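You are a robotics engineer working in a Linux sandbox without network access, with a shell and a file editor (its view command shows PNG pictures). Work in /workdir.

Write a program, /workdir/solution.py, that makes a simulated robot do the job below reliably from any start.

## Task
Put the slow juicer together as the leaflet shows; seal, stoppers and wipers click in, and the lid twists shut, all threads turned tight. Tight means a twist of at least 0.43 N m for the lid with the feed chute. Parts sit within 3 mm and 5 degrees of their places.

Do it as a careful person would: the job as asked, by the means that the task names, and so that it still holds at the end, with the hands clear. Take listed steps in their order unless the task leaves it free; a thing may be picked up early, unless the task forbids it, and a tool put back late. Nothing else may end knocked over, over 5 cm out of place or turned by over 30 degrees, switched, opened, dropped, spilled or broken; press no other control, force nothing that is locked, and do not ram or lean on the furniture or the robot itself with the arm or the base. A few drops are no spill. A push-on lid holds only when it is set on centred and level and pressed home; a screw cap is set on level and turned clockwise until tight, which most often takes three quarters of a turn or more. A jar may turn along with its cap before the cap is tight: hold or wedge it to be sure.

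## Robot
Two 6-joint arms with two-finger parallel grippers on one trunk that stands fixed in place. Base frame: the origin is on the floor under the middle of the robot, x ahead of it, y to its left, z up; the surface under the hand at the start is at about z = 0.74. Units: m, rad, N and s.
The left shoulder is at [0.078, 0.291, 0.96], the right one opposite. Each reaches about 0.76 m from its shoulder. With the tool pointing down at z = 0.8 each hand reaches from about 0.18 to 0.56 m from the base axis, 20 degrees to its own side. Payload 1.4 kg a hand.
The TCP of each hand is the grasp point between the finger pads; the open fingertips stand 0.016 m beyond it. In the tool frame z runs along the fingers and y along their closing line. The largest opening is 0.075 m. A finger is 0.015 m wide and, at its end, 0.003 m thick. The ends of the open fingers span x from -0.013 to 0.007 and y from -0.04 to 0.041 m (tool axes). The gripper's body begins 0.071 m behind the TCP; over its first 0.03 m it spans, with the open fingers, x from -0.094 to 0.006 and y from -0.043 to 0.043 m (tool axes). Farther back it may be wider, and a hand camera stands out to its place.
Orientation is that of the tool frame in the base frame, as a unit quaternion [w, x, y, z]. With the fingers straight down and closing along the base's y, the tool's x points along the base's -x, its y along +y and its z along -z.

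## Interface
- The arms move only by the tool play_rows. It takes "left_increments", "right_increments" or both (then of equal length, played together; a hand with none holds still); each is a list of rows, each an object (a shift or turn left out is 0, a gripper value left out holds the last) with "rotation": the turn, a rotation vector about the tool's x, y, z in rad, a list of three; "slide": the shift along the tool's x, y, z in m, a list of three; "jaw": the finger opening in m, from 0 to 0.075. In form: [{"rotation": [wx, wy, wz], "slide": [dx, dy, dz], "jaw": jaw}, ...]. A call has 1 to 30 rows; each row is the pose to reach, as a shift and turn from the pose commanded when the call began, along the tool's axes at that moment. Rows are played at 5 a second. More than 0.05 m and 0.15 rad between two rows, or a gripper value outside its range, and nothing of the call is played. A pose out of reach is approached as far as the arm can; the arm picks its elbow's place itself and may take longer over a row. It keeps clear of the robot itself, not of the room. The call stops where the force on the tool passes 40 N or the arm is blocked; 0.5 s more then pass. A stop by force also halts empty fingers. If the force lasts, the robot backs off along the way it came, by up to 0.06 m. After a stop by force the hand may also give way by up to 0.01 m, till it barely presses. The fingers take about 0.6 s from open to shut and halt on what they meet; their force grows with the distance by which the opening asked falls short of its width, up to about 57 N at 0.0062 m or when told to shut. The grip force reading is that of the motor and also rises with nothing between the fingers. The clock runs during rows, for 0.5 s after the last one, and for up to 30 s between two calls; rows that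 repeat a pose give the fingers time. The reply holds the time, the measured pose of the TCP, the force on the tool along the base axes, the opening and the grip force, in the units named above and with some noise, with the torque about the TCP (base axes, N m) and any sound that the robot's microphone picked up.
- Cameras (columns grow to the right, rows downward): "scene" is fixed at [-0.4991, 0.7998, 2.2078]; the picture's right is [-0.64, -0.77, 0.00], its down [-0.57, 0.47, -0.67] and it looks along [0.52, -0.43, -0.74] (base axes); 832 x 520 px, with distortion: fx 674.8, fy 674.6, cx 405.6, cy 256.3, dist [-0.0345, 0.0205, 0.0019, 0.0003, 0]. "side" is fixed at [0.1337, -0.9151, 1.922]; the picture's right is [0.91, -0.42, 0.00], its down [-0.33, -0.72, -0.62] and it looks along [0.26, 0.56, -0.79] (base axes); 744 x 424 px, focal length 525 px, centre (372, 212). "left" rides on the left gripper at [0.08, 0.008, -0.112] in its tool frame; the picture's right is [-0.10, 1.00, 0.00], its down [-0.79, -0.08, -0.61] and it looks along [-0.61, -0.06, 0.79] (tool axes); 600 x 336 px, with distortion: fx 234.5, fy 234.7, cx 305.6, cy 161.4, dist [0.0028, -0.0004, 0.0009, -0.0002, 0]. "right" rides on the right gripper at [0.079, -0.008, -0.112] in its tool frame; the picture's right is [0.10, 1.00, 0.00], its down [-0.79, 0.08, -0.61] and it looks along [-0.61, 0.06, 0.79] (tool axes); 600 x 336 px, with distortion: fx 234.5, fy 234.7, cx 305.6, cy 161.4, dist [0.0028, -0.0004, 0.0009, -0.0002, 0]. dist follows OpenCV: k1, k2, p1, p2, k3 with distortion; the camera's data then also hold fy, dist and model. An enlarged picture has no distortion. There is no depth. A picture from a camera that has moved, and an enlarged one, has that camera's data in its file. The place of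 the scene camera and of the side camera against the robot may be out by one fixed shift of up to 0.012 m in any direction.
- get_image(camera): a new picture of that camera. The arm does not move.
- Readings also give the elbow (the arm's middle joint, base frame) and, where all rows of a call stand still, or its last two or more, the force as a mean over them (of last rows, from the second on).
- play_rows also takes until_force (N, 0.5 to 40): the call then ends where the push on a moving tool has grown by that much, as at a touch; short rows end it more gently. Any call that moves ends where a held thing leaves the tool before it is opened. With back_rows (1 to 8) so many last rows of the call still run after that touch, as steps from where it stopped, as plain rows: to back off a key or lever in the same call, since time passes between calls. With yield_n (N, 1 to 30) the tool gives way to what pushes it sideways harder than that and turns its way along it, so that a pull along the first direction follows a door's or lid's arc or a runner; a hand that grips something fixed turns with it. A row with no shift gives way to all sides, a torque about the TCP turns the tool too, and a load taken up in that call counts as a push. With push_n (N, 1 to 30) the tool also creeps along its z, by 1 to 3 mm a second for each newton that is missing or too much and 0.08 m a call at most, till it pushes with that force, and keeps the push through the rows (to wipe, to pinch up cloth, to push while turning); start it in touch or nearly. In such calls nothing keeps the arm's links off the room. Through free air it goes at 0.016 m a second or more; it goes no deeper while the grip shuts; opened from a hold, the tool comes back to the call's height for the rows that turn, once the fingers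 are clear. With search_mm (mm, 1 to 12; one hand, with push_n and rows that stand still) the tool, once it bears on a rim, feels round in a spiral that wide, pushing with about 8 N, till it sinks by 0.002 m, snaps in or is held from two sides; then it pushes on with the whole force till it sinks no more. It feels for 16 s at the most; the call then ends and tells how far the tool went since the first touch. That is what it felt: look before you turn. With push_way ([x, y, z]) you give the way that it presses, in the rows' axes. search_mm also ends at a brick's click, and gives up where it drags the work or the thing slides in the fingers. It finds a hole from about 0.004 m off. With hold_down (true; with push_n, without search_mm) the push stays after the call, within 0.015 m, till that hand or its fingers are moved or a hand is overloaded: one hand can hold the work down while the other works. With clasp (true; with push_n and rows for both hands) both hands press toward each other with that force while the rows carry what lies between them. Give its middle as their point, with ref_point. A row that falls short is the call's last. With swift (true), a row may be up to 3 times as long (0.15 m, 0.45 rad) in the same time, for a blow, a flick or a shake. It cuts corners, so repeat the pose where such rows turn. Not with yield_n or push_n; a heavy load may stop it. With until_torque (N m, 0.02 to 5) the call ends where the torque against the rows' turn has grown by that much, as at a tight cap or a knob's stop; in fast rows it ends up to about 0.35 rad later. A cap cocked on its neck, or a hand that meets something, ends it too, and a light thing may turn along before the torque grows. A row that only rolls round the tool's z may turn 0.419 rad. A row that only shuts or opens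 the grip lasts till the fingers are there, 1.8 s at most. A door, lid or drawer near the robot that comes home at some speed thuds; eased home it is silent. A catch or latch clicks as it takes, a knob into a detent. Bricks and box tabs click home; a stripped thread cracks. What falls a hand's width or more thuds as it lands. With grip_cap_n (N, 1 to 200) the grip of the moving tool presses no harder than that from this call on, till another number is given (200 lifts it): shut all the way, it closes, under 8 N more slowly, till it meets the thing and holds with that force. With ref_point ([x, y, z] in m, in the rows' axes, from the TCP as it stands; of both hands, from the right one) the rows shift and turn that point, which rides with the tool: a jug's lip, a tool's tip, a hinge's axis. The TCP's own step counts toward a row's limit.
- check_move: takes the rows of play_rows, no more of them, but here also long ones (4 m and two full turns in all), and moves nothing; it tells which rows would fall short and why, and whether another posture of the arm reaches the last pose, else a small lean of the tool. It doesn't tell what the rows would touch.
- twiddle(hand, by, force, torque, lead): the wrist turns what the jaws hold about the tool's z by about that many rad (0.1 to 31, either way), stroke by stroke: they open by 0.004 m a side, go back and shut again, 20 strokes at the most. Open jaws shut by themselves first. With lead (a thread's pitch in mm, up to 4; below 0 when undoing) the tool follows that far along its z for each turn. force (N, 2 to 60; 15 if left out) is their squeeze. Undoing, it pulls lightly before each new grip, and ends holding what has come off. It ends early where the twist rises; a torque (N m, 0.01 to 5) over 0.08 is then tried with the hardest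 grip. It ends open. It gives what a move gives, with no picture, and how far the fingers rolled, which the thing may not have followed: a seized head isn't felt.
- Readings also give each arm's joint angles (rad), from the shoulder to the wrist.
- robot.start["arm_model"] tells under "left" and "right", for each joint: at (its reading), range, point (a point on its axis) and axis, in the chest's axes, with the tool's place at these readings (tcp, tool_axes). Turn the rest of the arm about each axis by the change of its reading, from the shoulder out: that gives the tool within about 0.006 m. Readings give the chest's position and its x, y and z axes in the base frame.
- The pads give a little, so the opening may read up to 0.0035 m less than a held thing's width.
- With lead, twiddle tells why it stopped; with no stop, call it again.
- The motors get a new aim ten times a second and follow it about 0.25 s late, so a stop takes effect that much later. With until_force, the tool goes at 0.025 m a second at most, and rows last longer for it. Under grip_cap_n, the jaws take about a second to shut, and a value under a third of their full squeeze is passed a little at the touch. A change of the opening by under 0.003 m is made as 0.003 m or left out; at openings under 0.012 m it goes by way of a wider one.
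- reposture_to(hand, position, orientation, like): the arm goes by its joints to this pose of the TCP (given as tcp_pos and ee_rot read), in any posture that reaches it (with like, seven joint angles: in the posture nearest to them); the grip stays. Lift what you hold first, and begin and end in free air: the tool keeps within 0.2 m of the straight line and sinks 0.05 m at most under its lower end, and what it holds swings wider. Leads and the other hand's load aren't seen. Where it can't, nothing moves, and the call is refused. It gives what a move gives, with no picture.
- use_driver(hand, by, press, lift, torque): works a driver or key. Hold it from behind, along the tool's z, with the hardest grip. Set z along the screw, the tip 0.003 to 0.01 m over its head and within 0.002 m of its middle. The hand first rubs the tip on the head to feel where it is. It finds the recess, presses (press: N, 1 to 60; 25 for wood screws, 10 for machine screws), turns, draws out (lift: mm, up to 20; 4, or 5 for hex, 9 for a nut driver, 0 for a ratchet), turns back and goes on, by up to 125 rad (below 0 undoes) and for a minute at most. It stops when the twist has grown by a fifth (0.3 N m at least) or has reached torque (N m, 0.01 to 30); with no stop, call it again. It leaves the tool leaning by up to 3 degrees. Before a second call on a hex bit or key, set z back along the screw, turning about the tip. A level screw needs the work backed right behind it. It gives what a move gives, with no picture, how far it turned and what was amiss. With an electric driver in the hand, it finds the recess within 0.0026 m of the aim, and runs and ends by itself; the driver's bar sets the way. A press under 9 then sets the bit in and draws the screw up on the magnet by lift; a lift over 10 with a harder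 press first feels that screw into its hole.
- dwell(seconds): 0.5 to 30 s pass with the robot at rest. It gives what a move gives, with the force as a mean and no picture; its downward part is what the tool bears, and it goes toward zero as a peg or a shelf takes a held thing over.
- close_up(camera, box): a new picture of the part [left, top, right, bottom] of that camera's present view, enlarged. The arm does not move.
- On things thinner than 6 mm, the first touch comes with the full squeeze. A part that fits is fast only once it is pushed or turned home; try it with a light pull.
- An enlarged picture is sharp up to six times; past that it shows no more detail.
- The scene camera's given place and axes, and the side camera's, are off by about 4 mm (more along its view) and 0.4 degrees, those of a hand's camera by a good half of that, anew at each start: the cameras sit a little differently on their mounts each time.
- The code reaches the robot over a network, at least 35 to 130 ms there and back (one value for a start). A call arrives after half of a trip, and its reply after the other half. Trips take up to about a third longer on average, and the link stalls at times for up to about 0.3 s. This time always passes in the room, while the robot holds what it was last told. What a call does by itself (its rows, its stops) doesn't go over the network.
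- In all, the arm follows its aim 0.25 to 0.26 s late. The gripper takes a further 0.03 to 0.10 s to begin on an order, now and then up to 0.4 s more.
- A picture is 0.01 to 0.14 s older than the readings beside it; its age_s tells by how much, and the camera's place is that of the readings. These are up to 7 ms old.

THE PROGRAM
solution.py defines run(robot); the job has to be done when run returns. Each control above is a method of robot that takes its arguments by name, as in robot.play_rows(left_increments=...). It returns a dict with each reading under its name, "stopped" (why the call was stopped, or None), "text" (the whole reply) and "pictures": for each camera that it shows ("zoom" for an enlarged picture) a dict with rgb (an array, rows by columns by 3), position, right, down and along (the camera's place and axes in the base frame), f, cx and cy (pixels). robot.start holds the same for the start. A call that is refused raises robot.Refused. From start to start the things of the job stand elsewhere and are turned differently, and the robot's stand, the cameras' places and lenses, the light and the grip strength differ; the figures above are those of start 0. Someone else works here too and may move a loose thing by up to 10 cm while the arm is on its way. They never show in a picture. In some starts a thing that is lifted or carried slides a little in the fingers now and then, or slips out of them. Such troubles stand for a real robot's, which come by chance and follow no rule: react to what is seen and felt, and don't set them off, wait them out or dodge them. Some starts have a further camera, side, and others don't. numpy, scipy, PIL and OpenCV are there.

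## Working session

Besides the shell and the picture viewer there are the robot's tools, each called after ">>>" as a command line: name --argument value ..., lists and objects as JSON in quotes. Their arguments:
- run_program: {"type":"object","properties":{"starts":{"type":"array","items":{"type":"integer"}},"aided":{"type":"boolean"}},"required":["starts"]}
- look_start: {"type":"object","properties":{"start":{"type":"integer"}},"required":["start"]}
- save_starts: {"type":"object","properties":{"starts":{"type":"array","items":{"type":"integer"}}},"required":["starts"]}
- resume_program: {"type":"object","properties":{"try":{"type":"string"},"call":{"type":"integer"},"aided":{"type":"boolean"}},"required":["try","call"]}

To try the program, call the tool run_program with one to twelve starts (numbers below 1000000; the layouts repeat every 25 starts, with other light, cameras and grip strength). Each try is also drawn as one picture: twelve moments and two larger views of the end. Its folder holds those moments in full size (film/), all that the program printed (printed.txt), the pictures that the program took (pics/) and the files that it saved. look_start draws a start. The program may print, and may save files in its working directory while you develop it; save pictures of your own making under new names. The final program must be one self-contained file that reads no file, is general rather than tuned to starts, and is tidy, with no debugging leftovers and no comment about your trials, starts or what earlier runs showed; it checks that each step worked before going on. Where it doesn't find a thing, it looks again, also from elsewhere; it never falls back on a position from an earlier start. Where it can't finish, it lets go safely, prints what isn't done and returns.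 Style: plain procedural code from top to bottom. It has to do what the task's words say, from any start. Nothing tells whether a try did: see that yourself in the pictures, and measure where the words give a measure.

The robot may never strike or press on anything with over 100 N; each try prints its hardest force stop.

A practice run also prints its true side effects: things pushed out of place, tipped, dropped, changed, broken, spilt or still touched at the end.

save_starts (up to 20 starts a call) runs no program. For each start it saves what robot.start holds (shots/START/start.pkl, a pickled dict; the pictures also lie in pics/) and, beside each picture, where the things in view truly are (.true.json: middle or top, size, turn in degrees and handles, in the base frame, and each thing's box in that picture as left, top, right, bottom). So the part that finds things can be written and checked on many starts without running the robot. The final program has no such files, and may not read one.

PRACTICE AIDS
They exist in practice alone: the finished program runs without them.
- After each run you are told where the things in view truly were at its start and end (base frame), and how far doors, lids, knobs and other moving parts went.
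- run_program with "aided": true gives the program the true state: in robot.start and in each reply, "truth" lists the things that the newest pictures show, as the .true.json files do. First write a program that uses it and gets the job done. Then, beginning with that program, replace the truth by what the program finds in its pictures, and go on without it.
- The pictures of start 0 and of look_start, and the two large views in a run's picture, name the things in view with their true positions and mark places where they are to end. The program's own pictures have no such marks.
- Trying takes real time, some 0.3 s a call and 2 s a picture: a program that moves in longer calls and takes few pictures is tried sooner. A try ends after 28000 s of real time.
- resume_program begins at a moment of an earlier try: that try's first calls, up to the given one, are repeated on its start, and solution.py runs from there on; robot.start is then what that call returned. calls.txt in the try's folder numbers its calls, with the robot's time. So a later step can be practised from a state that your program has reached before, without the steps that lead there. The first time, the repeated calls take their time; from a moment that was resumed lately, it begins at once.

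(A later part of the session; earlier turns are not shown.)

```bash
cd /workdir && cat src/25_robot.py src/30_state.py src/35_fit.py
```

```text
# ---------------------------------------------------------------- the robot's arms and hands

HANDS = ('left', 'right')
SIDE = {'left': 1, 'right': -1}
UPPER_ARM = np.array([0, 0, 0.264])
FOREARM = np.array([-0.06, 0, 0.245])
WRIST = np.array([0, 0, 0.0739])
GRIPPER = np.array([0.044, 0, 0.1664])
LOWEST = np.array([-2.5, -1.536, 0.55, -1.536, -1.536, -2.06])
HIGHEST = np.array([2.5, 2.06, 3.054, 1.536, 1.536, 2.06])
AXES = (Z, Y, Y, Y, X, Z)
WIDEST = 0.075


def finger(side):
    cuts = [(13.8, -5.8, -0.3, 2.7), (-12.9, -30.6, 0.8, 7.3), (-34, -46.4, 1.7, 15.9),
            (-53, -92, 2.5, 23.6), (-68, -92, 2.5, 23.6)]
    part = model([convex((x, side * y, z) for z, back, *faces in pair for x in (back, 6.3) for y in faces)
                  for pair in zip(cuts, cuts[1:])], 2)
    c = part['creases']
    part['creases'] = c[((abs(c[:, 5]) > 0.5) | (c[:, 2] > 0.005)) & (c[:, 2] > -0.052) & (c[:, 0] > -0.04)]
    return part


FINGERS = {1: finger(1), -1: finger(-1)}
PALM = model([block((-94, 6), (-43, 43), (-90, -66)), block((-92, -14), (-30, 30), (-200, -90))], 4)
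LENS = model([convex([(x, y, z) for y in (-22, 22) for x, z in ((70, -119), (89, -104), (104, -124), (85, -139))]),
              block((-14, 85), (-12, 12), (-138, -124))], 4)
LINK = model([block((-40, 40), (-42, 42), (-35, 290))], 15)
KNUCKLE = model([block((-40, 40), (-42, 42), (-15, 87))], 15)
TRUNK = model([block((-80, 155), (-425, 425), (700, 865))]
              + [lathe((0, 860, 0), (radius, 860, 0), (radius, top, 0), (0, top, 0), at=at)
                 for radius, top, at in ((45, 2200, (-40, 0)), (52, 1000, (60, 300)), (52, 1000, (60, -300)))], 50)


def shoulder(hand):
    return np.array([0.06, 0.3 * SIDE[hand], 0.96])


def links(hand, q):
    """The frames of the arm's six joints, each after its own turn, and of the tool."""
    frames = [pose(None, shoulder(hand))]
    for offset, axis, angle in zip((0 * X, 0.02 * X, UPPER_ARM, FOREARM, WRIST, 0 * X, GRIPPER), (*AXES, Z), (*q, 0)):
        frames.append(frames[-1] @ pose(turn(axis * angle), offset))
    return frames[1:]


def jacobian(hand, q):
    *frames, tool = links(hand, q)
    axes = np.array([f[:3, :3] @ axis for f, axis in zip(frames, AXES)])
    return np.c_[np.cross(axes, tool[:3, 3] - np.array(frames)[:, :3, 3]), axes].T


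def joints(hand, tools):
    """The joint angles for a tool pose, or for a stack of them."""
    r = tools[..., :3, :3]
    centre = tools[..., :3, 3] - r @ GRIPPER - shoulder(hand)
    q1 = np.arctan2(centre[..., 1], centre[..., 0])
    c, s = np.cos(q1)[..., None], np.sin(q1)[..., None]
    out, across = c * r[..., 0, :] + s * r[..., 1, :], c * r[..., 1, :] - s * r[..., 0, :]
    pitch = np.arctan2(out[..., 2], r[..., 2, 2]) % (2 * np.pi)
    u = norm(centre[..., :2]) - 0.02 - WRIST[2] * np.sin(pitch)
    v = centre[..., 2] - WRIST[2] * np.cos(pitch)
    a, b = norm(UPPER_ARM), norm(FOREARM)
    cosine = (u * u + v * v - a * a - b * b) / (2 * a * b)
    bend = np.arccos(np.clip(cosine, -1, 1))
    q2 = np.arctan2(u, v) - np.arctan2(b * np.sin(bend), a + b * np.cos(bend))
    q3 = bend + np.arctan2(-FOREARM[0], FOREARM[2])
    return np.stack([q1, q2, q3, pitch - q2 - q3, -np.arcsin(np.clip(across[..., 2], -1, 1)),
                     np.arctan2(across[..., 0], across[..., 1])], -1)


def slack(q):
    """How far joint angles stay within their limits, and the wrist in front of the shoulder."""
    pitches = np.cumsum(q[..., 1:4], -1)
    ahead = np.sin(pitches) @ [UPPER_ARM[2], FOREARM[2], WRIST[2]] + np.cos(pitches[..., 1]) * FOREARM[0]
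    return np.minimum(np.minimum(q - LOWEST, HIGHEST - q).min(-1), 3 * (ahead - 0.03))


def read_pose(reply, hand):
    w, *xyz = reply[hand + '_ee_rot']
    return pose(Rotation.from_quat([*xyz, w]).as_matrix(), reply[hand + '_tcp_pos'])


def camera_pose(picture):
    axes = np.array([picture['right'], picture['down'], picture['along']]).T
    return pose(Rotation.from_matrix(axes).as_matrix(), picture['position'])


def hand_solids(tool, opening):
    return [(PALM, tool)] + [(FINGERS[side], tool @ pose(None, side * opening / 2 * Y)) for side in (1, -1)]


def arm_solids(hand, q):
    frames = links(hand, q)
    return [(LINK, frames[1]), (LINK, frames[2] @ pose(turn(-0.08 * Y), -0.035 * X)), (KNUCKLE, frames[3])]

# ---------------------------------------------------------------- where things are, and how sure that is

PLACE = {}    # name -> pose, in the frame of its parent
PARENT = {}   # name -> what it rides on; absent for what stands in the room
ARMS = {hand + ' arm': hand for hand in HANDS}
SIZES = dict.fromkeys([*PARTS, 'scene', 'side', *HANDS, *(hand + ' camera' for hand in HANDS)], 6) | dict.fromkeys(ARMS, 11)
SLOT = {name: np.arange(end - size, end) for (name, size), end in zip(SIZES.items(), np.cumsum(list(SIZES.values())))}
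DOUBT = np.zeros((sum(SIZES.values()),) * 2)   # the joint covariance of all poses, each along its own axes
OFFSETS = {hand: np.zeros(11) for hand in HANDS}   # errors of the six joints, and of the arm's place and lean
ANGLES = {}


def chain(name):
    return [name] + (chain(PARENT[name]) if name in PARENT else [])


def where(name):
    return where(PARENT[name]) @ PLACE[name] if name in PARENT else PLACE[name]


def put(name, m):
    PLACE[name] = inverse(where(PARENT[name])) @ m if name in PARENT else m


def pivot(name):
    return PARTS[name]['middle'] if name in PARTS else np.zeros(3)


def middle(name):
    return apply(where(name), pivot(name))


def sag(q):
    """How far the arm's weight bends each joint beyond its reading."""
    pitch, none = q[..., 1:4].sum(-1), 0 * q[..., 0]
    return DEG * np.stack([none, 0.2 * np.sin(q[..., 1]), none, 0.55 * np.sin(pitch),
                           0.47 * np.cos(pitch) * np.sin(q[..., 4]), none], -1)


def footing(hand, offsets):
    return shifted(turned(np.eye(4), [*offsets[9:], 0], shoulder(hand)), offsets[6:9])


def arm_pose(hand, q, error=0.0):
    offsets = OFFSETS[hand] + error
    return footing(hand, offsets) @ links(hand, q + offsets[:6] + sag(q))[-1]


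def tool_at(hand, q):
    """Where the hand truly is at these readings."""
    return arm_pose(hand, q) @ PLACE[hand]


def angles_for(hand, tools):
    """The readings at which the hand truly has a pose, or each of a stack of them."""
    q = joints(hand, inverse(footing(hand, OFFSETS[hand])) @ tools @ inverse(PLACE[hand])) - OFFSETS[hand][:6]
    return q - sag(q)


def freedoms(name):
    """How a thing's errors shift and turn it along its own axes."""
    if name not in ARMS:
        return np.eye(6)
    hand = ARMS[name]
    both = np.kron(np.eye(2), PLACE[name][:3, :3].T)
    leans = np.c_[np.cross([X, Y], PLACE[name][:3, 3] - shoulder(hand)), [X, Y]].T
    return both @ np.c_[jacobian(hand, ANGLES[hand] + OFFSETS[hand][:6]), np.eye(6, 3), leans]


def nudged(name, m, error):
    if name in ARMS:
        return arm_pose(ARMS[name], ANGLES[ARMS[name]], error)
    r = turn(error[3:])
    return m @ pose(r, error[:3] + pivot(name) - r @ pivot(name))


def spread(shift, angle, axes=np.eye(3)):
    """A covariance from a shift in mm and an angle in degrees (one or three each, along the given axes)."""
    both = np.kron(np.eye(2), axes)
    return both @ np.diag(np.r_[np.ones(3) * shift * MM, np.ones(3) * angle * DEG] ** 2) @ both.T


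def loosen(name, shift, angle, frame=None):
    """Grow a thing's uncertainty, along the axes of the room or of a frame."""
    axes = where(name)[:3, :3].T @ (np.eye(3) if frame is None else frame[:3, :3])
    DOUBT[np.ix_(SLOT[name], SLOT[name])] += spread(shift, angle, axes)


def forget(name, keep=0.0):
    DOUBT[SLOT[name]] *= keep
    DOUBT[:, SLOT[name]] *= keep


def assume(name, m, shift, angle):
    """Take a thing to be at pose m, whatever was known of it."""
    put(name, m)
    forget(name)
    loosen(name, shift, angle)


def slopes_of(nodes, name, base, points, pulls):
    """How far the errors of the nodes move points of one thing along pulls, as seen from another."""
    columns = []
    for node in nodes:
        axes = where(node)[:3, :3]
        sign = (node in chain(name)) - (base is not None and node in chain(base))
        columns.append(sign * np.c_[pulls @ axes, np.cross(points - middle(node), pulls) @ axes] @ freedoms(node))
    return np.hstack(columns)


def slots(nodes):
    return np.concatenate([SLOT[node] for node in nodes])


def nodes_of(*names):
    return list(dict.fromkeys(node for name in names if name for node in chain(name)))


def attach(name, parent):
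    """Let a thing ride on another, or on none, from where it is now."""
    nodes = nodes_of(name, parent)
    m, centre = where(name), middle(name)
    axes = m[:3, :3].T
    moves = slopes_of(nodes, name, parent, np.tile(centre, (3, 1)), axes)
    turns = slopes_of(nodes, name, parent, centre + axes[[1, 2, 0]], axes[[2, 0, 1]]) - moves[[2, 0, 1]]
    change = np.eye(len(DOUBT))
    change[np.ix_(SLOT[name], slots(nodes))] = np.vstack([moves, turns])
    DOUBT[:] = change @ DOUBT @ change.T
    PARENT.pop(name, None)
    if parent:
        PARENT[name] = parent
    put(name, m)


def doubt_of(name, base, directions, point=None):
    """The covariance of a thing's place along some directions, as seen from another thing."""
    nodes = nodes_of(name, base)
    at = middle(name) if point is None else point
    slopes = slopes_of(nodes, name, base, np.tile(at, (len(directions), 1)), np.array(directions))
    return slopes @ DOUBT[np.ix_(slots(nodes), slots(nodes))] @ slopes.T


def track(hand, q):
    """Follow an arm's reading. What its model leaves unexplained fades as it moves."""
    arm = hand + ' arm'
    old, new = PLACE.get(arm, np.eye(4)), arm_pose(hand, q)
    way = norm(new[:3, 3] - old[:3, 3]) + 0.15 * norm(turn_of(new @ inverse(old)))
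    ANGLES[hand], PLACE[arm] = q, new
    keep = np.exp(-way / 0.25)
    PLACE[hand] = between(np.eye(4), PLACE[hand], keep)
    forget(hand, keep)
    fresh = np.sqrt(1 - keep ** 2)
    loosen(hand, 1.0 * fresh, 0.35 * fresh)


def accept(nodes, normal, right):
    """Take over a measurement, given as normal equations: it also corrects all that is tied to the nodes."""
    chosen = slots(nodes)
    gain = DOUBT[:, chosen] @ np.linalg.inv(np.eye(len(chosen)) + normal @ DOUBT[np.ix_(chosen, chosen)])
    errors = gain @ right
    DOUBT[:] -= gain @ normal @ DOUBT[chosen]
    DOUBT[:] = (DOUBT + DOUBT.T) / 2
    for name in PLACE:
        PLACE[name] = nudged(name, PLACE[name], errors[SLOT[name]])
    for arm, hand in ARMS.items():
        OFFSETS[hand] += errors[SLOT[arm]]

# ---------------------------------------------------------------- fitting models to pictures

OPEN_HAND = dict(FINGERS[1], solids=[], clear=True, middle=np.zeros(3), creases=np.vstack(
    [FINGERS[side]['creases'] + np.eye(13)[1] * side * WIDEST / 2 for side in (1, -1)]))
MODELS = PARTS | dict.fromkeys(HANDS, dict(OPEN_HAND, clear=False))
OPENING = dict.fromkeys(HANDS, WIDEST)
DICE = np.random.default_rng(0)


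def robot_in_view(camera):
    """The robot's solids that may hide things from a camera: each with the camera's pose in it, and a margin."""
    solids = [(TRUNK, np.eye(4), 0.0)] if camera not in PARENT else []
    for hand in HANDS:
        own = PARENT.get(camera) == hand
        solids += [(part, m, (1 if own else 2.5) * MM) for part, m in hand_solids(where(hand), OPENING[hand])]
        if not own:
            solids += [(part, m, 5 * MM) for part, m in [(LENS, where(hand))] + arm_solids(hand, ANGLES[hand])]
    return [(part, inverse(m) @ where(camera), margin) for part, m, margin in solids]


def blank_shot(picture, camera):
    return {'camera': camera, 'f': picture['f'], 'centre': np.array([picture['cx'], picture['cy']]),
            'size': np.array(picture['rgb'].shape[1::-1]), 'robot': robot_in_view(camera)}


def make_shot(picture, camera):
    """An undistorted picture in brightness and two colour channels, with its level of grain."""
    mix = np.array([[0.45, 0.65, 0.35], [0.8, -0.8, 0.0], [0.35, 0.35, -0.7]], np.float32)
    image = cv2.GaussianBlur(cv2.transform(picture['rgb'].astype(np.float32), mix), (0, 0), 0.9)
    grain = np.percentile(norm(image[2::3, ::3] - image[:-2:3, ::3]), 35) / 2
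    return dict(blank_shot(picture, camera), rgb=picture['rgb'], image=image, grain=grain, fields={})


def project(shot, points):
    p = apply(inverse(where(shot['camera'])), points)
    return shot['centre'] + shot['f'] * p[..., :2] / np.maximum(p[..., 2:], 1e-3), p[..., 2]


def scale_at(shot, name):
    return shot['f'] / max(project(shot, middle(name))[1], 0.07)


def behind_robot(shot, points):
    local = apply(inverse(where(shot['camera'])), points)
    hidden = np.zeros(len(points), bool)
    for solid, camera, margin in shot['robot']:
        hidden[~hidden] = hides(solid, apply(camera, local[~hidden]), camera[:3, 3], margin)
    return hidden


def edge_points(shot, name, others=True, framed=True):
    """The part's edge points that the picture should show: in its frame, as pixels, and the pixels' normals."""
    part, m, eye = MODELS[name], where(name), where(shot['camera'])[:3, 3]
    local_eye = apply(inverse(m), eye)
    points, along, outward = outline(part, local_eye)
    pixels, depth = project(shot, apply(m, points))
    keep = depth > 0.02
    if framed:
        keep &= (pixels > 4).all(1) & (pixels < shot['size'] - 5).all(1)
    if not part['clear']:
        keep[keep] = ~hides(part, (points + 0.4 * MM * outward)[keep], local_eye)
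    if others and name in PARTS:
        lifted = apply(m, points + 0.6 * MM * outward + 1.5 * MM * unit(local_eye - points))
        for other in PLACE:
            if other != name and other in PARTS and (name == 'base' or not PARTS[other]['clear']) and keep.any():
                back = inverse(where(other))
                keep[keep] = ~hides(PARTS[other], apply(back, lifted[keep]), apply(back, eye))
        keep[keep] = ~behind_robot(shot, apply(m, points[keep]))
    points, pixels = points[keep], pixels[keep]
    tangent = unit(project(shot, apply(m, points + 0.1 * MM * along[keep]))[0] - pixels)
    return points, pixels, tangent[:, ::-1] * [1, -1]


def edges_across(shot, pixels, normals, reach):
    """The strongest edges within reach along each normal: their offsets and strengths (0 to 1)."""
    offsets = np.arange(-reach - 2, reach + 3, dtype=np.float32)
    line = pixels[:, None] + offsets[:, None] * normals[:, None]
    colour = 0
    for aside in (-3, -1.5, 0, 1.5, 3):
        at = (line + aside * normals[:, None, ::-1] * [1, -1]).astype(np.float32)
        colour = colour + cv2.remap(shot['image'], at, None, cv2.INTER_LINEAR, borderMode=cv2.BORDER_REPLICATE)
    slope = norm(colour[:, 2:] - colour[:, :-2]).astype(np.float32) / 10
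    before, here, after = slope[:, :-2], slope[:, 1:-1], slope[:, 2:]
    floor = 1.3 * shot['grain'] + 0.25
    strength = here ** 2 / (here ** 2 + floor ** 2 * 2) * np.sqrt(here / (here + 5 * floor))
    strength *= np.minimum(1, 1.6 * here / (cv2.dilate(slope, np.ones((1, 9), np.uint8))[:, 1:-1] + 1e-6))
    strength *= (here > before) & (here >= after)
    exact = offsets[2:-2] + np.clip(0.5 * (after - before) / (2 * here - before - after + 1e-6), -0.5, 0.5)
    best = np.argsort(-strength, 1)[:, :6]
    return np.take_along_axis(exact, best, 1), np.take_along_axis(strength, best, 1)


def scan(shot, name, reach):
    """Gather the picture's edges near the model's."""
    points, pixels, normals = edge_points(shot, name)
    if len(points) < 6:
        return None
    scale = scale_at(shot, name)
    offsets, strengths = edges_across(shot, pixels, normals, int(np.clip(reach * scale, 5, 45)))
    return dict(shot=shot, name=name, points=points, pixels=pixels, normals=normals, scale=scale,
                offsets=offsets, strengths=strengths)


def match(s, width):
    """Soft choice among the edges near each model point: the miss in pixels, its weight, and the support."""
    world = apply(where(s['name']), s['points'])
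    gap = s['offsets'] - ((project(s['shot'], world)[0] - s['pixels']) * s['normals']).sum(1)[:, None]
    likely = s['strengths'] * np.exp(-0.5 * gap ** 2 / max((width * s['scale']) ** 2, 0.64 + (0.2 * MM * s['scale']) ** 2))
    total = likely.sum(1)
    return world, (likely * gap).sum(1) / (total + 1e-9), total / (total + 0.2), likely.max(1)


def pixel_slopes(nodes, shot, name, world, normals):
    """How the errors of the nodes move the pixels of a thing's points along their normals."""
    camera = where(shot['camera'])
    p = apply(inverse(camera), world)
    pulls = np.c_[normals, -(normals * p[:, :2]).sum(1) / p[:, 2]] * shot['f'] / p[:, 2:]
    return slopes_of(nodes, name, shot['camera'], world, pulls @ camera[:3, :3].T)


def edge_field(shot, shrink):
    """The picture's edges, made smaller, as cosine and sine of twice their direction."""
    if shrink not in shot['fields']:
        small = cv2.resize(shot['image'], None, fx=1 / shrink, fy=1 / shrink, interpolation=cv2.INTER_AREA)
        gx, gy = (cv2.Sobel(small, -1, *k, scale=1 / 8) for k in ((1, 0), (0, 1)))
        xx, yy, xy = (gx * gx).sum(2), (gy * gy).sum(2), (gx * gy).sum(2)
        power = xx + yy
        level = 0.7 * power + 0.3 * cv2.dilate(power, np.ones((5, 5), np.uint8)) + (1.2 + shot['grain']) ** 2
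        shot['fields'][shrink] = cv2.GaussianBlur(np.dstack([xx - yy, 2 * xy]) / level[..., None], (0, 0), 0.8)
    return shot['fields'][shrink]


def agreement(shot, at, normals, shrink):
    """How well each row of pixels lies on edges across the normals, in the picture made smaller."""
    nx, ny = normals.T.astype(np.float32)
    found = cv2.remap(edge_field(shot, shrink), (at + 0.5) / shrink - 0.5, None, cv2.INTER_LINEAR)
    return found.reshape(len(at), -1) @ np.stack([nx * nx - ny * ny, 2 * nx * ny], 1).ravel() / len(nx)


def search(shot, name, nodes, doubt):
    """Sample the ways in which the doubt can move a thing's outline, coarse to fine, for the one that suits best.

    Gives how the nodes' errors move the outline's points along their normals, and how far these have to move.
    """
    points, pixels, normals = edge_points(shot, name)
    pick = np.linspace(0, len(points) - 1, min(len(points), 150)).astype(int)
    world, pixels, normals = apply(where(name), points[pick]), pixels[pick], normals[pick]
    slopes = np.stack([pixel_slopes(nodes, shot, name, world, 0 * normals + axis) for axis in np.eye(2)], 1)
    values, vectors = np.linalg.eigh(doubt)
    modes, sizes, _ = np.linalg.svd(slopes.reshape(-1, len(doubt)) @ vectors * np.sqrt(values.clip(0)), False)
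    modes, sizes = (modes * sizes).T[:6].astype(np.float32), sizes[:6] / np.sqrt(len(pick))
    scale = scale_at(shot, name)
    finest = max(1.25, 0.4 * MM * scale)
    blur = max(finest, min(sizes[0] / 3, scale * MODELS[name]['radius'] / 8))
    samples = 1.4 * DICE.standard_normal((4000 if sizes[0] > 2 * finest else 800, 6), np.float32)
    while True:
        moves = (samples @ modes).reshape(len(samples), -1, 2)
        scores = agreement(shot, moves + pixels.astype(np.float32), normals, int(round(blur)))
        scores *= 1 - 0.008 * (samples ** 2).sum(1)
        if blur < 0.7 * finest:
            break
        steps = DICE.standard_normal((30, 40, 6)) * np.minimum(0.7, 0.7 * blur / (sizes + 1e-9))
        samples = (samples[np.argsort(-scores)[:40]] + steps).reshape(-1, 6).astype(np.float32)
        blur /= 1.5
    trust = np.clip(scores.max() / 0.12 - 1, 0, 1) / np.sqrt(len(pick) / 10) / (0.8 * MM * scale)
    return trust * np.einsum('nij,ni->nj', slopes, normals), trust * (moves[np.argmax(scores)] * normals).sum(1)


def fit(views):
    """The poses that lay the models' edges on those of the pictures; views are (shot, name) pairs.

    Nothing is changed. Gives the normal equations, the fitted poses, and each view's support (0 to 1).
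    """
    nodes = nodes_of(*(node for shot, name in views for node in (name, shot['camera'])))
    before = {node: PLACE[node] for node in nodes}
    prior = doubt = DOUBT[np.ix_(slots(nodes), slots(nodes))]
    errors, normal, right = np.zeros(len(prior)), np.zeros_like(prior), np.zeros(len(prior))

    def solve():
        after = prior @ np.linalg.inv(np.eye(len(prior)) + normal @ prior)
        for node, error in zip(nodes, np.split(after @ right, np.cumsum([SIZES[node] for node in nodes]))):
            PLACE[node] = nudged(node, before[node], error)
        return after @ right, after

    def width_of(shot, name):
        points, _, normals = edge_points(shot, name)
        if len(points) < 8:
            return 0.0
        slopes = pixel_slopes(nodes, shot, name, apply(where(name), points), normals)
        return np.sqrt((slopes @ doubt * slopes).sum(1).mean()) / scale_at(shot, name)

    for shot, name in views:
        if width_of(shot, name) > 0.5 * MM:
            slopes, moves = search(shot, name, nodes, doubt)
            normal += slopes.T @ slopes
            right += slopes.T @ (moves + slopes @ errors)
            errors, doubt = solve()
    widths = [np.clip(width_of(shot, name), 0.7 * MM, 2 * MM) for shot, name in views]
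    for wide, narrow in ((1.0, 0.5), (0.35, 0.0)):
        scans = [scan(shot, name, 3 * wide * width + MM) for (shot, name), width in zip(views, widths)]
        for share in np.linspace(wide, narrow, 3):
            normal, right = 0 * normal, 0 * right
            for s, width in zip(scans, widths):
                if s:
                    world, miss, weight, _ = match(s, share * width)
                    noise = (0.25 + ((0.2 * MM) ** 2 + (0.3 * share * width) ** 2) * s['scale'] ** 2) * max(1, len(miss) / 40)
                    slopes = pixel_slopes(nodes, s['shot'], s['name'], world, s['normals'])
                    weighted = slopes.T * weight / noise
                    normal += weighted @ slopes
                    right += weighted @ ((1.3 if share else 1) * miss + slopes @ errors)
            errors, doubt = solve()
    result = {'equations': (nodes, normal, right), 'where': {name: where(name) for _, name in views},
              'support': np.array([match(s, 0)[3].mean() if s else 0.0 for s in scans]),
              'count': np.array([len(s['points']) if s else 0 for s in scans])}
    PLACE.update(before)
    return result
```

```bash
cd /workdir && cat src/40_plan.py src/45_move.py
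```

```text
# ---------------------------------------------------------------- room to move, and ways to hold a part

# name -> what it goes on, its place there, and at what heights above that (mm) its way in begins,
# becomes narrow, and the part can be let go
SEATS = {
    'brush': ('base', (76, -52, 10), 30, 30, 0),
    'cup': ('base', (128, 0, 10), 4, 3.5, 0.5),
    'beaker': ('base', (-128, 0, 10), 4, 3.5, 0.5),
    'sieve': ('beaker', (0, 0, 75), 20, 6, 4),
    'drum': ('base', (0, 0, 140), 34, 13.7, 0),
    'seal': ('drum', (0, 0, 0.2), 76, 15, 4),
    'juice stopper': ('drum', (-96, 0, 34), 36, 12, 4),
    'pulp stopper': ('drum', (96, 0, 34), 36, 12, 4),
    'frame': ('drum', (0, 0, 15), 61, 61, 14),
    'wiper 1': ('frame', (53.2, 0, 5), 56, 37.4, 16),
    'wiper 2': ('frame', (-53.2, 0, 5), 56, 37.4, 16),
    'strainer': ('drum', (0, 0, 15), 61, 8, 3),
    'auger': ('drum', (0, 0, 25), 51, 9, 0),
    'lid': ('drum', (0, 0, 64), 12, 12, 6),
    'funnel': ('lid', (0, 0, 63), 12, 12, 0),
    'pusher': ('funnel', (0, 0, -46.8), 83, 61.8, 0),
}
HEADINGS = np.arange(0, 360, 10)
ACROSS = [angle for angle in HEADINGS if abs(wrap(angle, 180)) <= 30]
# name -> faces to pinch: radius and height of their top edge, thickness, slope, depth of the grip, headings
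PINCHES = {
    'brush': [(0, top, 11.8, 0, 16, np.roll(HEADINGS, -9)) for top in (60, 106)],
    'cup': [(36.6, 105, 2.5, 0, 20, HEADINGS)],
    'beaker': [(36.6, 95, 2.5, 0, 20, HEADINGS)],
    'sieve': [(36, 28.8, 10, 0, 10, HEADINGS)],
    'drum': [(62, 76, 4, 0, 22, HEADINGS)],
    'seal': [(0, 25, 42, 0, 8.5, HEADINGS)],
    'juice stopper': [(0, 25.7, 25, 0, 12, HEADINGS)],
    'pulp stopper': [(0, 25.7, 29.6, 0, 12, HEADINGS)],
    'frame': [(49.4, 45, 2.5, 0, 9, [a for a in HEADINGS if 40 <= a % 180 <= 140])],
    'wiper 1': [(0, 54, 4.4, 0, 14, (0, 180)), (0, 54, 11.6, 0, 14, (90, 270))],
    'strainer': [(45.4, 58, 4, 0, 9, HEADINGS)],
    'auger': [(0, 50, 15.6, 0, 14, HEADINGS)],
    'lid': [(0, 75, 44.8, 0, 35, HEADINGS)],
    'funnel': [(44.7, 36, 2.7, 41, 17, HEADINGS)],
    'pusher': [(0, 98, 27.8, 0, 14, HEADINGS)],
    'base': [(59.8, 150, 4.4, 3, 8.5, HEADINGS)],
}
PINCHES['wiper 2'] = PINCHES['wiper 1']
# after how many degrees a part looks as in the leaflet again (all others are round), and after how many it fits again
LOOKS = {'brush': 360, 'drum': 360, 'frame': 180, 'wiper 1': 180, 'wiper 2': 180}
FITS = LOOKS | {'brush': 10}
LIE_DOWN = ('seal', 'juice stopper', 'pulp stopper', 'pusher')
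FAR = 0.02
SPARE = 5 * MM
HAND_BALLS = np.array([(-44, 0, -170, 50), (-44, 0, -125, 50), (-44, 0, -85, 50), (40, 0, -125, 25), (85, 0, -120, 32)]) * MM


def thin_out(points, spacing):
    return points[np.unique((points / spacing).round(), axis=0, return_index=True)[1]]


def hand_cloud():
    """Points on the hand: place, the share of the opening that moves them, and the room that they want."""
    rows = []
    for side, part in FINGERS.items():
        points = np.vstack([skin(s, 2.5 * MM) for s in part['solids']])
        for chosen, spacing, room in ((points[:, 2] > -0.015, 4, 0), (points[:, 2] <= -0.015, 10, 2)):
            rows += [(*p, side / 2, room * MM) for p in thin_out(points[chosen], spacing * MM)]
    rows += [(*p, 0, 7 * MM) for part in (PALM, LENS) for p in thin_out(part['skin'], 0.022)]
    return np.array(rows)


CLOUD = hand_cloud()


def hand_points(opening):
    return CLOUD[:, :3] + np.outer(CLOUD[:, 3] * opening, Y)


def make_grips(name, pinches):
    """The ways to hold a part, by kind and heading: tool poses in its frame, and each kind's thickness and tilt."""
    around = np.array([standing(None, angle * DEG) for angle in HEADINGS])
    found = []
    for radius, top, width, slope, depth, headings in pinches:
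        pad = np.array([(x, 0, z) for z in np.arange(13.8, -40 if radius else 1, -1.5)
                        for x in np.arange(6.2, -18.7 + 0.93 * z if radius else -6, -1.5)]) * MM
        for tilt, flip in itertools.product(np.arange(-80, 81, 5) * DEG, (0, np.pi) if radius else (0,)):
            leaning = turn(-tilt * Y) @ np.diag([-1.0, 1, -1])
            face = pad @ leaning.T
            low = face[:, 2].min() + depth * MM
            tools = (around @ pose(turn(slope * DEG * Y), [radius * MM, 0, top * MM]) @ standing(None, np.pi / 2 + flip)
                     @ pose(leaning, [-face[face[:, 2] < low, 0].mean(), 0, -low]))
            points = apply(tools[HEADINGS == headings[0]][0], hand_points((width + 5) * MM))
            if (distance(PARTS[name], points) > CLOUD[:, 4] - 0.5 * MM).all():
                found.append((tools, np.isin(HEADINGS, headings), width * MM, tilt))
    return dict(zip(('tool', 'valid', 'width', 'tilt'), map(np.array, zip(*found))))


GRIPS = {name: make_grips(name, pinches) for name, pinches in PINCHES.items()}
TOUCHES = {name: make_grips(name, [(0, top, opening, 0, 0.1, headings)]) for name, top, opening, headings in (
    ('seal', 25, 24, HEADINGS), ('juice stopper', 25.7, 0, HEADINGS), ('pulp stopper', 25.7, 0, HEADINGS),
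    ('wiper 1', 54, 0, ACROSS), ('wiper 2', 54, 0, ACROSS))}


def gaps_to(part, m, points, room):
    """The gaps between points that want some room and a part at pose m, up to FAR."""
    p = apply(inverse(m), points)
    near = np.flatnonzero((np.abs(p - part['box'][0]) < part['box'][1] + FAR).all(1))
    gaps = np.full(len(points), FAR)
    gaps[near] = np.minimum(FAR, distance(part, p[near]) - room[near])
    return gaps


def held_by(hand):
    return next((name for name in PARTS if PARENT.get(name) == hand), None)


def other(hand):
    return HANDS[hand == 'left']


def obstacles(skip=()):
    return [(PARTS[name], where(name)) for name in PLACE
            if name in PARTS and name not in skip and chain(name)[-1] not in ARMS]


def whole_arm(hand, q):
    tool = tool_at(hand, q)
    return hand_solids(tool, OPENING[hand]) + [(LENS, tool)] + arm_solids(hand, q)


def balls(hand, q):
    """Balls that wrap an arm from its elbow on, and its load: their middles and radii."""
    frames, load = links(hand, q), held_by(hand)
    on_tool = list(HAND_BALLS) + [(x, side * OPENING[hand] / 2, z, r) for side in (1, -1) for x, z, r in ((0, 0, 0.018), (-0.02, -0.04, 0.035))]
    on_tool += [(*apply(PLACE[load], pivot(load)), PARTS[load]['radius'])] if load else []
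    centres = np.vstack([apply(frames[-1], np.array(on_tool)[:, :3]), np.linspace(frames[2][:3, 3], frames[3][:3, 3], 5)])
    return centres, np.r_[np.array(on_tool)[:, 3], [0.058] * 5]


def apart(hand, way, others):
    """The gap between the two arms at each of one arm's readings, with the other at any of its own."""
    centres, radii = map(np.concatenate, zip(*(balls(other(hand), q) for q in others)))
    own = [balls(hand, q) for q in way]
    return np.array([(norm(c[:, None] - centres) - r[:, None] - radii).min() for c, r in own])


def gaps_of(poses, points, room, things):
    """The least gap, at each of the poses, between points that ride on it and the things."""
    points = (points @ poses[:, :3, :3].transpose(0, 2, 1) + poses[:, None, :3, 3]).reshape(-1, 3)
    room = np.tile(room, len(poses))
    centre, half = (points.max(0) + points.min(0)) / 2, np.ptp(points, axis=0) / 2
    gaps = np.minimum(FAR, points[:, 2] - room - TABLE)
    for part, m in things:
        if (np.abs(apply(m, part['middle']) - centre) < half + part['radius'] + FAR).all():
            gaps = np.minimum(gaps, gaps_to(part, m, points, room + 5 * MM * (part is TRUNK)))
    return gaps.reshape(len(poses), -1).min(1)


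def clearance(tools, opening, things, load=None):
    """The least gap, at each pose, between the hand with its load and the things, the mats and the trunk."""
    points, room = hand_points(opening), CLOUD[:, 4]
    if load:
        carried = apply(PLACE[load], thin_out(PARTS[load]['skin'], 0.01))
        points, room = np.vstack([points, carried]), np.r_[room, np.zeros(len(carried))]
    return gaps_of(np.array(tools), points, room, things + [(TRUNK, np.eye(4))])


def arm_room(hand, way, things):
    """The least gap, at each reading, between the things and the arm from its elbow to the hand."""
    joints_at = np.array([[frame[:3, 3] for frame in links(hand, q)[2:5]] for q in way])
    points = np.concatenate([np.linspace(joints_at[:, 0], joints_at[:, 1], 7), joints_at[None, :, 2]])
    gaps = [distance(part, apply(inverse(m), points.reshape(-1, 3))).reshape(8, -1).min(0) for part, m in things
            if apply(m, part['middle'])[2] + part['radius'] > points[..., 2].min() - 0.07]
    return np.min(gaps + [np.ones(len(way))], 0) - 0.05


def way_out(tools):
    """The direction in which open fingers leave a part: as nearly upward as their faces allow."""
    across = tools[..., :3, 1]
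    return unit(Z - across * across[..., 2:])


def along(tools, direction, lengths):
    out = np.repeat(tools[..., None, :, :], len(lengths), -3)
    out[..., :3, 3] += np.asarray(direction)[..., None, :] * np.array(lengths)[:, None]
    return out


def effort(hand, ways):
    """How awkward each row of tool poses is for the arm; infinite where one is out of reach."""
    q = angles_for(hand, ways)
    margin = slack(q).min(-1)
    return np.where(margin > 0.09, 0.06 / np.maximum(margin, 0.09) + 0.25 * (q[..., 4] ** 2).max(-1), np.inf)


def grip_costs(name, m, rise):
    """The cost, for each hand, of each grip on a part at pose m that is to be lifted by rise."""
    grips = GRIPS[name]
    tools = m @ grips['tool']
    usable = grips['valid'] & (np.abs(tools[..., 2, 1]) < (0.75 if name == 'funnel' else 0.45))
    tools = tools[usable]
    ways = np.concatenate([along(tools, way_out(tools), [0, 0.05]), along(tools, Z, [rise])], -3)
    costs = np.full((2, *usable.shape), np.inf)
    costs[:, usable] = [effort(hand, ways) + 0.3 * np.arccos(-tools[:, 2, 2].clip(-1, 1)) ** 2
                        + 3 * max(-SIDE[hand] * m[1, 3] - 0.1, 0) for hand in HANDS]
    return costs


def crowding(hand, tool, opening, things):
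    """What the lack of room for the open hand costs."""
    gap = min(clearance(along(tool, way_out(tool), [0, 0.012, 0.03, 0.05]), opening, things).min(),
              arm_room(hand, [angles_for(hand, tool)], things)[0] - 0.01)
    return 2 * MM / gap - 2 * MM / FAR if gap > 0.7 * MM else np.inf


def seat_of(name):
    parent, at, *_ = SEATS[name]
    return where(parent) @ pose(None, np.array(at) * MM)


def way_in(name):
    return np.array(SEATS[name][2:]) * MM


def rest_tilts(name):
    """The tilts at which a part can rest on a level top."""
    points = PARTS[name]['skin']
    side = np.c_[norm(points[:, :2]), points[:, 2] - points[:, 2].mean()]
    profile = np.vstack([side, side * [-1, 1]])
    hull = ConvexHull(profile)
    tilts = [np.arctan2(nr, -nz) for (nr, nz, _), ends in zip(hull.equations, hull.simplices)
             if nr > -1e-6 and np.prod(profile[ends] @ [nz, -nr]) < -MM ** 2]
    return sorted(np.abs(tilts))


def floor_under(points, margin=0.0):
    """The height of the table or mat under each point, with the mats made wider by a margin."""
    on_mat = [(np.abs(apply(inverse(where(name)), points)[..., :2]) < PARTS[name]['box'][1][:2] + margin).all(-1)
              for name in MATS]
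    return np.where(np.any(on_mat, 0), MAT, TABLE)


def resting(name, rotation, point):
    """The pose in which a part, so turned, rests with its middle over a point."""
    m = pose(rotation, point - rotation @ pivot(name))
    points = apply(m, PARTS[name]['skin'])
    return shifted(m, (floor_under(points) - points[:, 2]).max() * Z)


def free_places(name, count):
    """Poses in which a part can be put down on or between the mats, clear of their edges and of all else."""
    points, things = thin_out(PARTS[name]['skin'], 0.012), obstacles([name, *MATS])
    tilts = [tilt for tilt in rest_tilts(name) if tilt < 100 * DEG] if name in LIE_DOWN else [0]
    found = []
    for _ in range(20 * count):
        spot = [apply(where(mat), DICE.uniform(-1, 1, 3) * [0.17, 0.14, 0]) for mat in MATS]
        rotation = turn(DICE.uniform(0, 2 * np.pi) * Z) @ turn(DICE.choice(tilts) * Y)
        m = resting(name, rotation, spot[0] + (spot[1] - spot[0]) * DICE.choice([0, 1, DICE.random()]))
        foot = apply(m, points[(points @ rotation[2]) < (points @ rotation[2]).min() + 0.009])
        if np.ptp([floor_under(foot, margin) for margin in (-0.015, 0.015)]) == 0 and all(
                gaps_to(part, at, apply(m, points), 0 * points[:, 0]).min() >= FAR for part, at in things):
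            found.append(m)
        if len(found) == count:
            break
    return found


def cheapest_move(name, symmetry, places=()):
    """The first move of the cheapest chain that brings a part to its seat, by way of any of the places.

    Gives the chain's cost, the hand, the kind and heading of its grip, the part's next pose, and
    whether that is its seat.
    """
    grips, things = GRIPS[name], obstacles([name])
    top, _, low = way_in(name)
    poses = [where(name), shifted(seat_of(name), low * Z), *places]
    costs = np.array([grip_costs(name, m, top + 0.012 - low if k == 1 else 0.045) for k, m in enumerate(poses)])
    costs = costs.reshape(*costs.shape[:3], -1, symmetry.get(name, 10) // 10)
    alike, checked = costs.min(3), set()
    while True:
        to_go, levels = np.where(np.arange(len(poses)) == 1, 0, np.inf), []
        for _ in range(3 if places else 1):
            setting = alike + to_go[:, None, None, None]
            moves = alike + setting.min(0) + 0.15 * grips['tilt'][:, None] ** 2 + 1
            levels.append((setting, moves))
            to_go = np.where(np.arange(len(poses)) == 1, 0, moves.min((1, 2, 3)))
        if np.isinf(to_go[0]):
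            return np.inf, None
        at, holds = 0, []
        for setting, moves in levels[::-1]:
            if at != 1:
                hand, kind, k = np.unravel_index(np.argmin(moves[at]), moves.shape[1:])
                at, here = np.argmin(setting[:, hand, kind, k]), at
                holds += [(place, hand, kind, np.argmin(costs[place, hand, kind, :, k]), k) for place in (here, at)]
        tools = [grips['tool'][kind].reshape(*costs.shape[3:], 4, 4)[j, k] for _, _, kind, j, k in holds]
        if checked.issuperset(holds):
            (_, hand, kind, _, _), place = holds[0], holds[1][0]
            return to_go[0], dict(hand=HANDS[hand], grip=tools[0], width=grips['width'][kind], seat=place == 1,
                                  goal=poses[place] @ tools[1] @ inverse(tools[0]))
        for hold, tool in zip(holds, tools):
            place, hand, kind, *_ = hold
            if hold not in checked:
                opening = grips['width'][kind] + 2 * (2 * MM if place == 1 else SPARE)
                costs[hold] += crowding(HANDS[hand], poses[place] @ tool, opening, things)
                alike[place] = costs[place].min(2)
                checked.add(hold)


def next_move(name):
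    cost, move = cheapest_move(name, LOOKS)
    print('direct', name, cost)
    if cost > 3.5:
        cost, move = cheapest_move(name, FITS, free_places(name, 200) if name != 'brush' else ())
        print('via', name, cost, move and move['seat'])
    if not move:
        raise Setback(f'no grip brings the {name} to its place')
    return move

# ---------------------------------------------------------------- moving the arms

LINE = {}      # the robot, and its last reply
HEARD = []     # the sounds of each call
AIM = {}       # hand -> the joint angles last commanded
WANT = {}      # hand -> the readings that this aim is meant to bring about
TRIM = {}      # hand -> what the joints have been found to need beyond that
LOAD = {}      # hand -> the weight that it bears
ADRIFT = set()  # hands whose aim the robot has changed by itself
STIFFNESS = np.array([80, 80, 80, 10, 10, 10])
SHAKE = np.array([0.5, 0.7, -0.7, 0.7, 0.7, 0.7]) * DEG
CALMING = [(-1) ** k * size for k, size in enumerate(np.linspace(1.5, 0.5, 8))] + [0]


class Setback(Exception):
    """A step did not go as planned."""


def call(control, **arguments):
    reply = LINE['reply'] = getattr(LINE['robot'], control)(**arguments)
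    HEARD.append(reply.get('heard') or '')
    for hand in HANDS:
        track(hand, joints(hand, read_pose(reply, hand)))
        OPENING[hand] = reply[hand + '_opening']
    return reply


def aim_for(hand, q, down=0.0, twist=0.0):
    """The command under which the soft joints stand at q, bear the hand's load, press down and twist clockwise."""
    return q + TRIM[hand] + np.array([0, 0, LOAD[hand] - down, 0, 0, -twist]) @ jacobian(hand, q) / STIFFNESS


def rows_for(hand, aims, **more):
    back = inverse(links(hand, AIM[hand])[-1])
    rows, last = [], np.zeros(3)
    for step in (back @ links(hand, q)[-1] for q in aims):
        short = turn_of(step)
        last = min(short, short - 2 * np.pi * unit(short), key=lambda vector: norm(vector - last))
        rows.append({'slide': step[:3, 3].tolist(), 'rotation': last.tolist(), **more})
    return rows


def allowed(ways):
    """Whether the robot would take its hands along these readings without meeting itself."""
    rows = {hand + '_increments': rows_for(hand, way) for hand, way in ways.items()}
    return 'would meet' not in LINE['robot'].check_move(**rows)['text']


def play(aims, jaws=None, **options):
    """Send joint aims, a list for each hand. Tells whether they were played to their end."""
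    count = max(map(len, aims.values()))
    for first in range(0, count, 24):
        rows = {}
        for hand, way in aims.items():
            way = [way[min(k, len(way) - 1)] for k in range(first, min(first + 24, count))]
            jaw = {'jaw': float(np.clip(jaws[hand], 0, WIDEST))} if jaws else {}
            rows[hand + '_increments'] = rows_for(hand, way, **jaw)
            AIM[hand] = way[-1]
            loosen(hand, 0.3, 0.08)
        reply = call('play_rows', **rows, **options)
        if reply['stopped'] or any('out of reach' in key for key in reply):
            for hand in aims:
                AIM[hand] = WANT[hand] = ANGLES[hand]
                TRIM[hand] = np.zeros(6)
                ADRIFT.add(hand)
            return False
    return True


def renew_aim(hand):
    """Give the arm a known aim where it stands; for free air only."""
    m = links(hand, ANGLES[hand])[-1]
    q = joints(hand, m)
    call('reposture_to', hand=hand, position=m[:3, 3].tolist(),
         orientation=np.roll(Rotation.from_matrix(m[:3, :3]).as_quat(), 1).tolist(),
         like=LINE['reply'][hand + '_joint angles'])
    AIM[hand] = WANT[hand] = q
    ADRIFT.discard(hand)


def in_steps(hand, corners, stride=0.03):
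    """Joint angles from the first corner through the others, so close that the tool's steps stay within stride."""
    way = []
    for a, b in zip(corners, corners[1:]):
        rates = [jacobian(hand, q) @ (b - a) for q in (a, (a + b) / 2, b)]
        count = int(max(max(norm(rate[:3]), 0.3 * norm(rate[3:])) for rate in rates) / stride) + 1
        way += list(np.linspace(a, b, count + 1)[1:])
    return way


def follow(ways, calm=False, tremble=0.0, down=(0,), twist=0.0, jaws=None, **options):
    """Lead the hands along lists of readings, pressing down with a force for each; the last force stays.

    Shaking frees the joints from their friction.
    """
    aims = {}
    for hand, way in ways.items():
        rows = [aim_for(hand, q, down[min(k, len(down) - 1)], twist) for k, q in enumerate(way)]
        shaken = [row + tremble * (-1) ** (len(way) - k) * SHAKE for k, row in enumerate(rows)]
        aims[hand] = in_steps(hand, [AIM[hand], shaken[0]], 0.04) + shaken[1:]
        aims[hand] += [rows[-1] + size * SHAKE for size in (CALMING if calm else [0])]
        WANT[hand] = way[-1]
    return play(aims, jaws, **options)


def straight(hand, goal, stride=0.02):
    """Readings along a straight line to a pose."""
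    start = tool_at(hand, WANT[hand])
    count = int(max(norm(goal[:3, 3] - start[:3, 3]), 0.25 * norm(turn_of(goal @ inverse(start)))) / stride) + 1
    way = angles_for(hand, np.array([between(start, goal, (k + 1) / count) for k in range(count)]))
    if slack(way).min() < 0.02:
        raise Setback(f'the {hand} hand cannot reach that far')
    return list(way)


def glide(goals, stride=0.02, **options):
    if not follow({hand: straight(hand, goal, stride) for hand, goal in goals.items()}, **options):
        raise Setback('a hand was stopped')


def settle(goals, stride=0.012):
    """Glide through free air, come to rest, and learn from what the joints still miss."""
    glide(goals, stride, tremble=0.7, calm=True)
    for hand in goals:
        miss = WANT[hand] - ANGLES[hand]
        print('    settle',hand,miss/DEG,(jacobian(hand,ANGLES[hand])[:3]@miss/MM).round(1))
        TRIM[hand] = np.clip(TRIM[hand] + miss - np.clip(0.7 * miss, -0.3 * DEG, 0.3 * DEG), -3 * DEG, 3 * DEG)


def set_jaws(jaws, **options):
    return play({hand: [AIM[hand]] for hand in jaws}, jaws, **options)


def raised(hand, q, height):
    """Readings that hold the hand higher up: straight above if the arm can do that, else by a swing."""
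    above = angles_for(hand, shifted(tool_at(hand, q), height * Z))
    return above if slack(above) > 0.06 else q + np.array([0, -2, 0, 1, 0, 0]) * height


def route(hand, end):
    """Readings from the present ones to end that keep the arm and its load clear of everything."""
    start, load, things = WANT[hand], held_by(hand), obstacles()
    detours = [[]] + [[raised(hand, start, a), raised(hand, end, b)]
                      for a, b in sorted(itertools.product((0, 0.06, 0.12, 0.2, 0.3), repeat=2), key=sum)[1:]]
    for size in np.linspace(0.1, 0.5, 60):
        first, last = (raised(hand, q, 0.2 * DICE.random()) for q in (start, end))
        detours.append([first, (first + last) / 2 + [0, -0.3, 0, 0.15, 0, 0] + size * DICE.normal(size=6), last])
    best = -np.inf, None
    for corners in detours:
        if corners and slack(np.array(corners)).min() < min(0.06, slack(start), slack(end)):
            continue
        way = np.array([start] + in_steps(hand, [start, *corners, end]))
        tools = np.array([tool_at(hand, q) for q in way])
        length = np.r_[0, np.cumsum(norm(np.diff(tools[:, :3, 3], axis=0)))]
        gaps = np.array([clearance(tools, OPENING[hand], things, load), arm_room(hand, way, things),
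                         apart(hand, way, [WANT[other(hand)]]) - 0.03])
        ends = np.minimum(gaps[:, :1] + 0.1 * length, gaps[:, -1:] + 0.1 * (length[-1] - length))
        spare = min((gaps - np.minimum(ends - MM, 0.9 * FAR)).min(), 0)
        if (spare > best[0] and (gaps > np.minimum(ends - 4 * MM, 6 * MM)).all()
                and allowed({hand: way[::-1][::len(way) // 25 + 1][::-1]})):
            narrow = np.minimum(gaps[0, 1:], gaps[0, :-1]) < 0.015
            best = spare, [q for a, b, slow in zip(way, way[1:], narrow) for q in np.linspace(a, b, 2 + 2 * slow)[1:]]
        if best[0] == 0:
            break
    return best[1]


def travel(hand, goal, needed=True):
    """Take a hand to a pose round all that is in the way. Tells whether there was a way."""
    if hand in ADRIFT:
        renew_aim(hand)
    way = route(hand, angles_for(hand, goal))
    if needed and not way and travel(other(hand), resting_pose(other(hand), 0.3), False):
        way = route(hand, angles_for(hand, goal))
    if way:
        TRIM[hand] = np.zeros(6)
        if not follow({hand: way}):
            raise Setback(f'the {hand} hand was stopped on its way')
    elif needed:
        raise Setback(f'there is no free way for the {hand} hand')
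    return bool(way)


def resting_pose(hand, aside=0.0):
    """A pose over the hand's own mat, or swung aside from there by some length."""
    m = pose(turn(-15 * DEG * Y) @ np.diag([-1.0, 1, -1]), [0.34, 0.33 * SIDE[hand], 1.0])
    return turned(m, aside / 0.28 * SIDE[hand] * Z, shoulder(hand))


def go_home(*hands):
    for hand in hands:
        if norm(where(hand)[:3, 3] - resting_pose(hand)[:3, 3]) > 0.03:
            travel(hand, resting_pose(hand))
```

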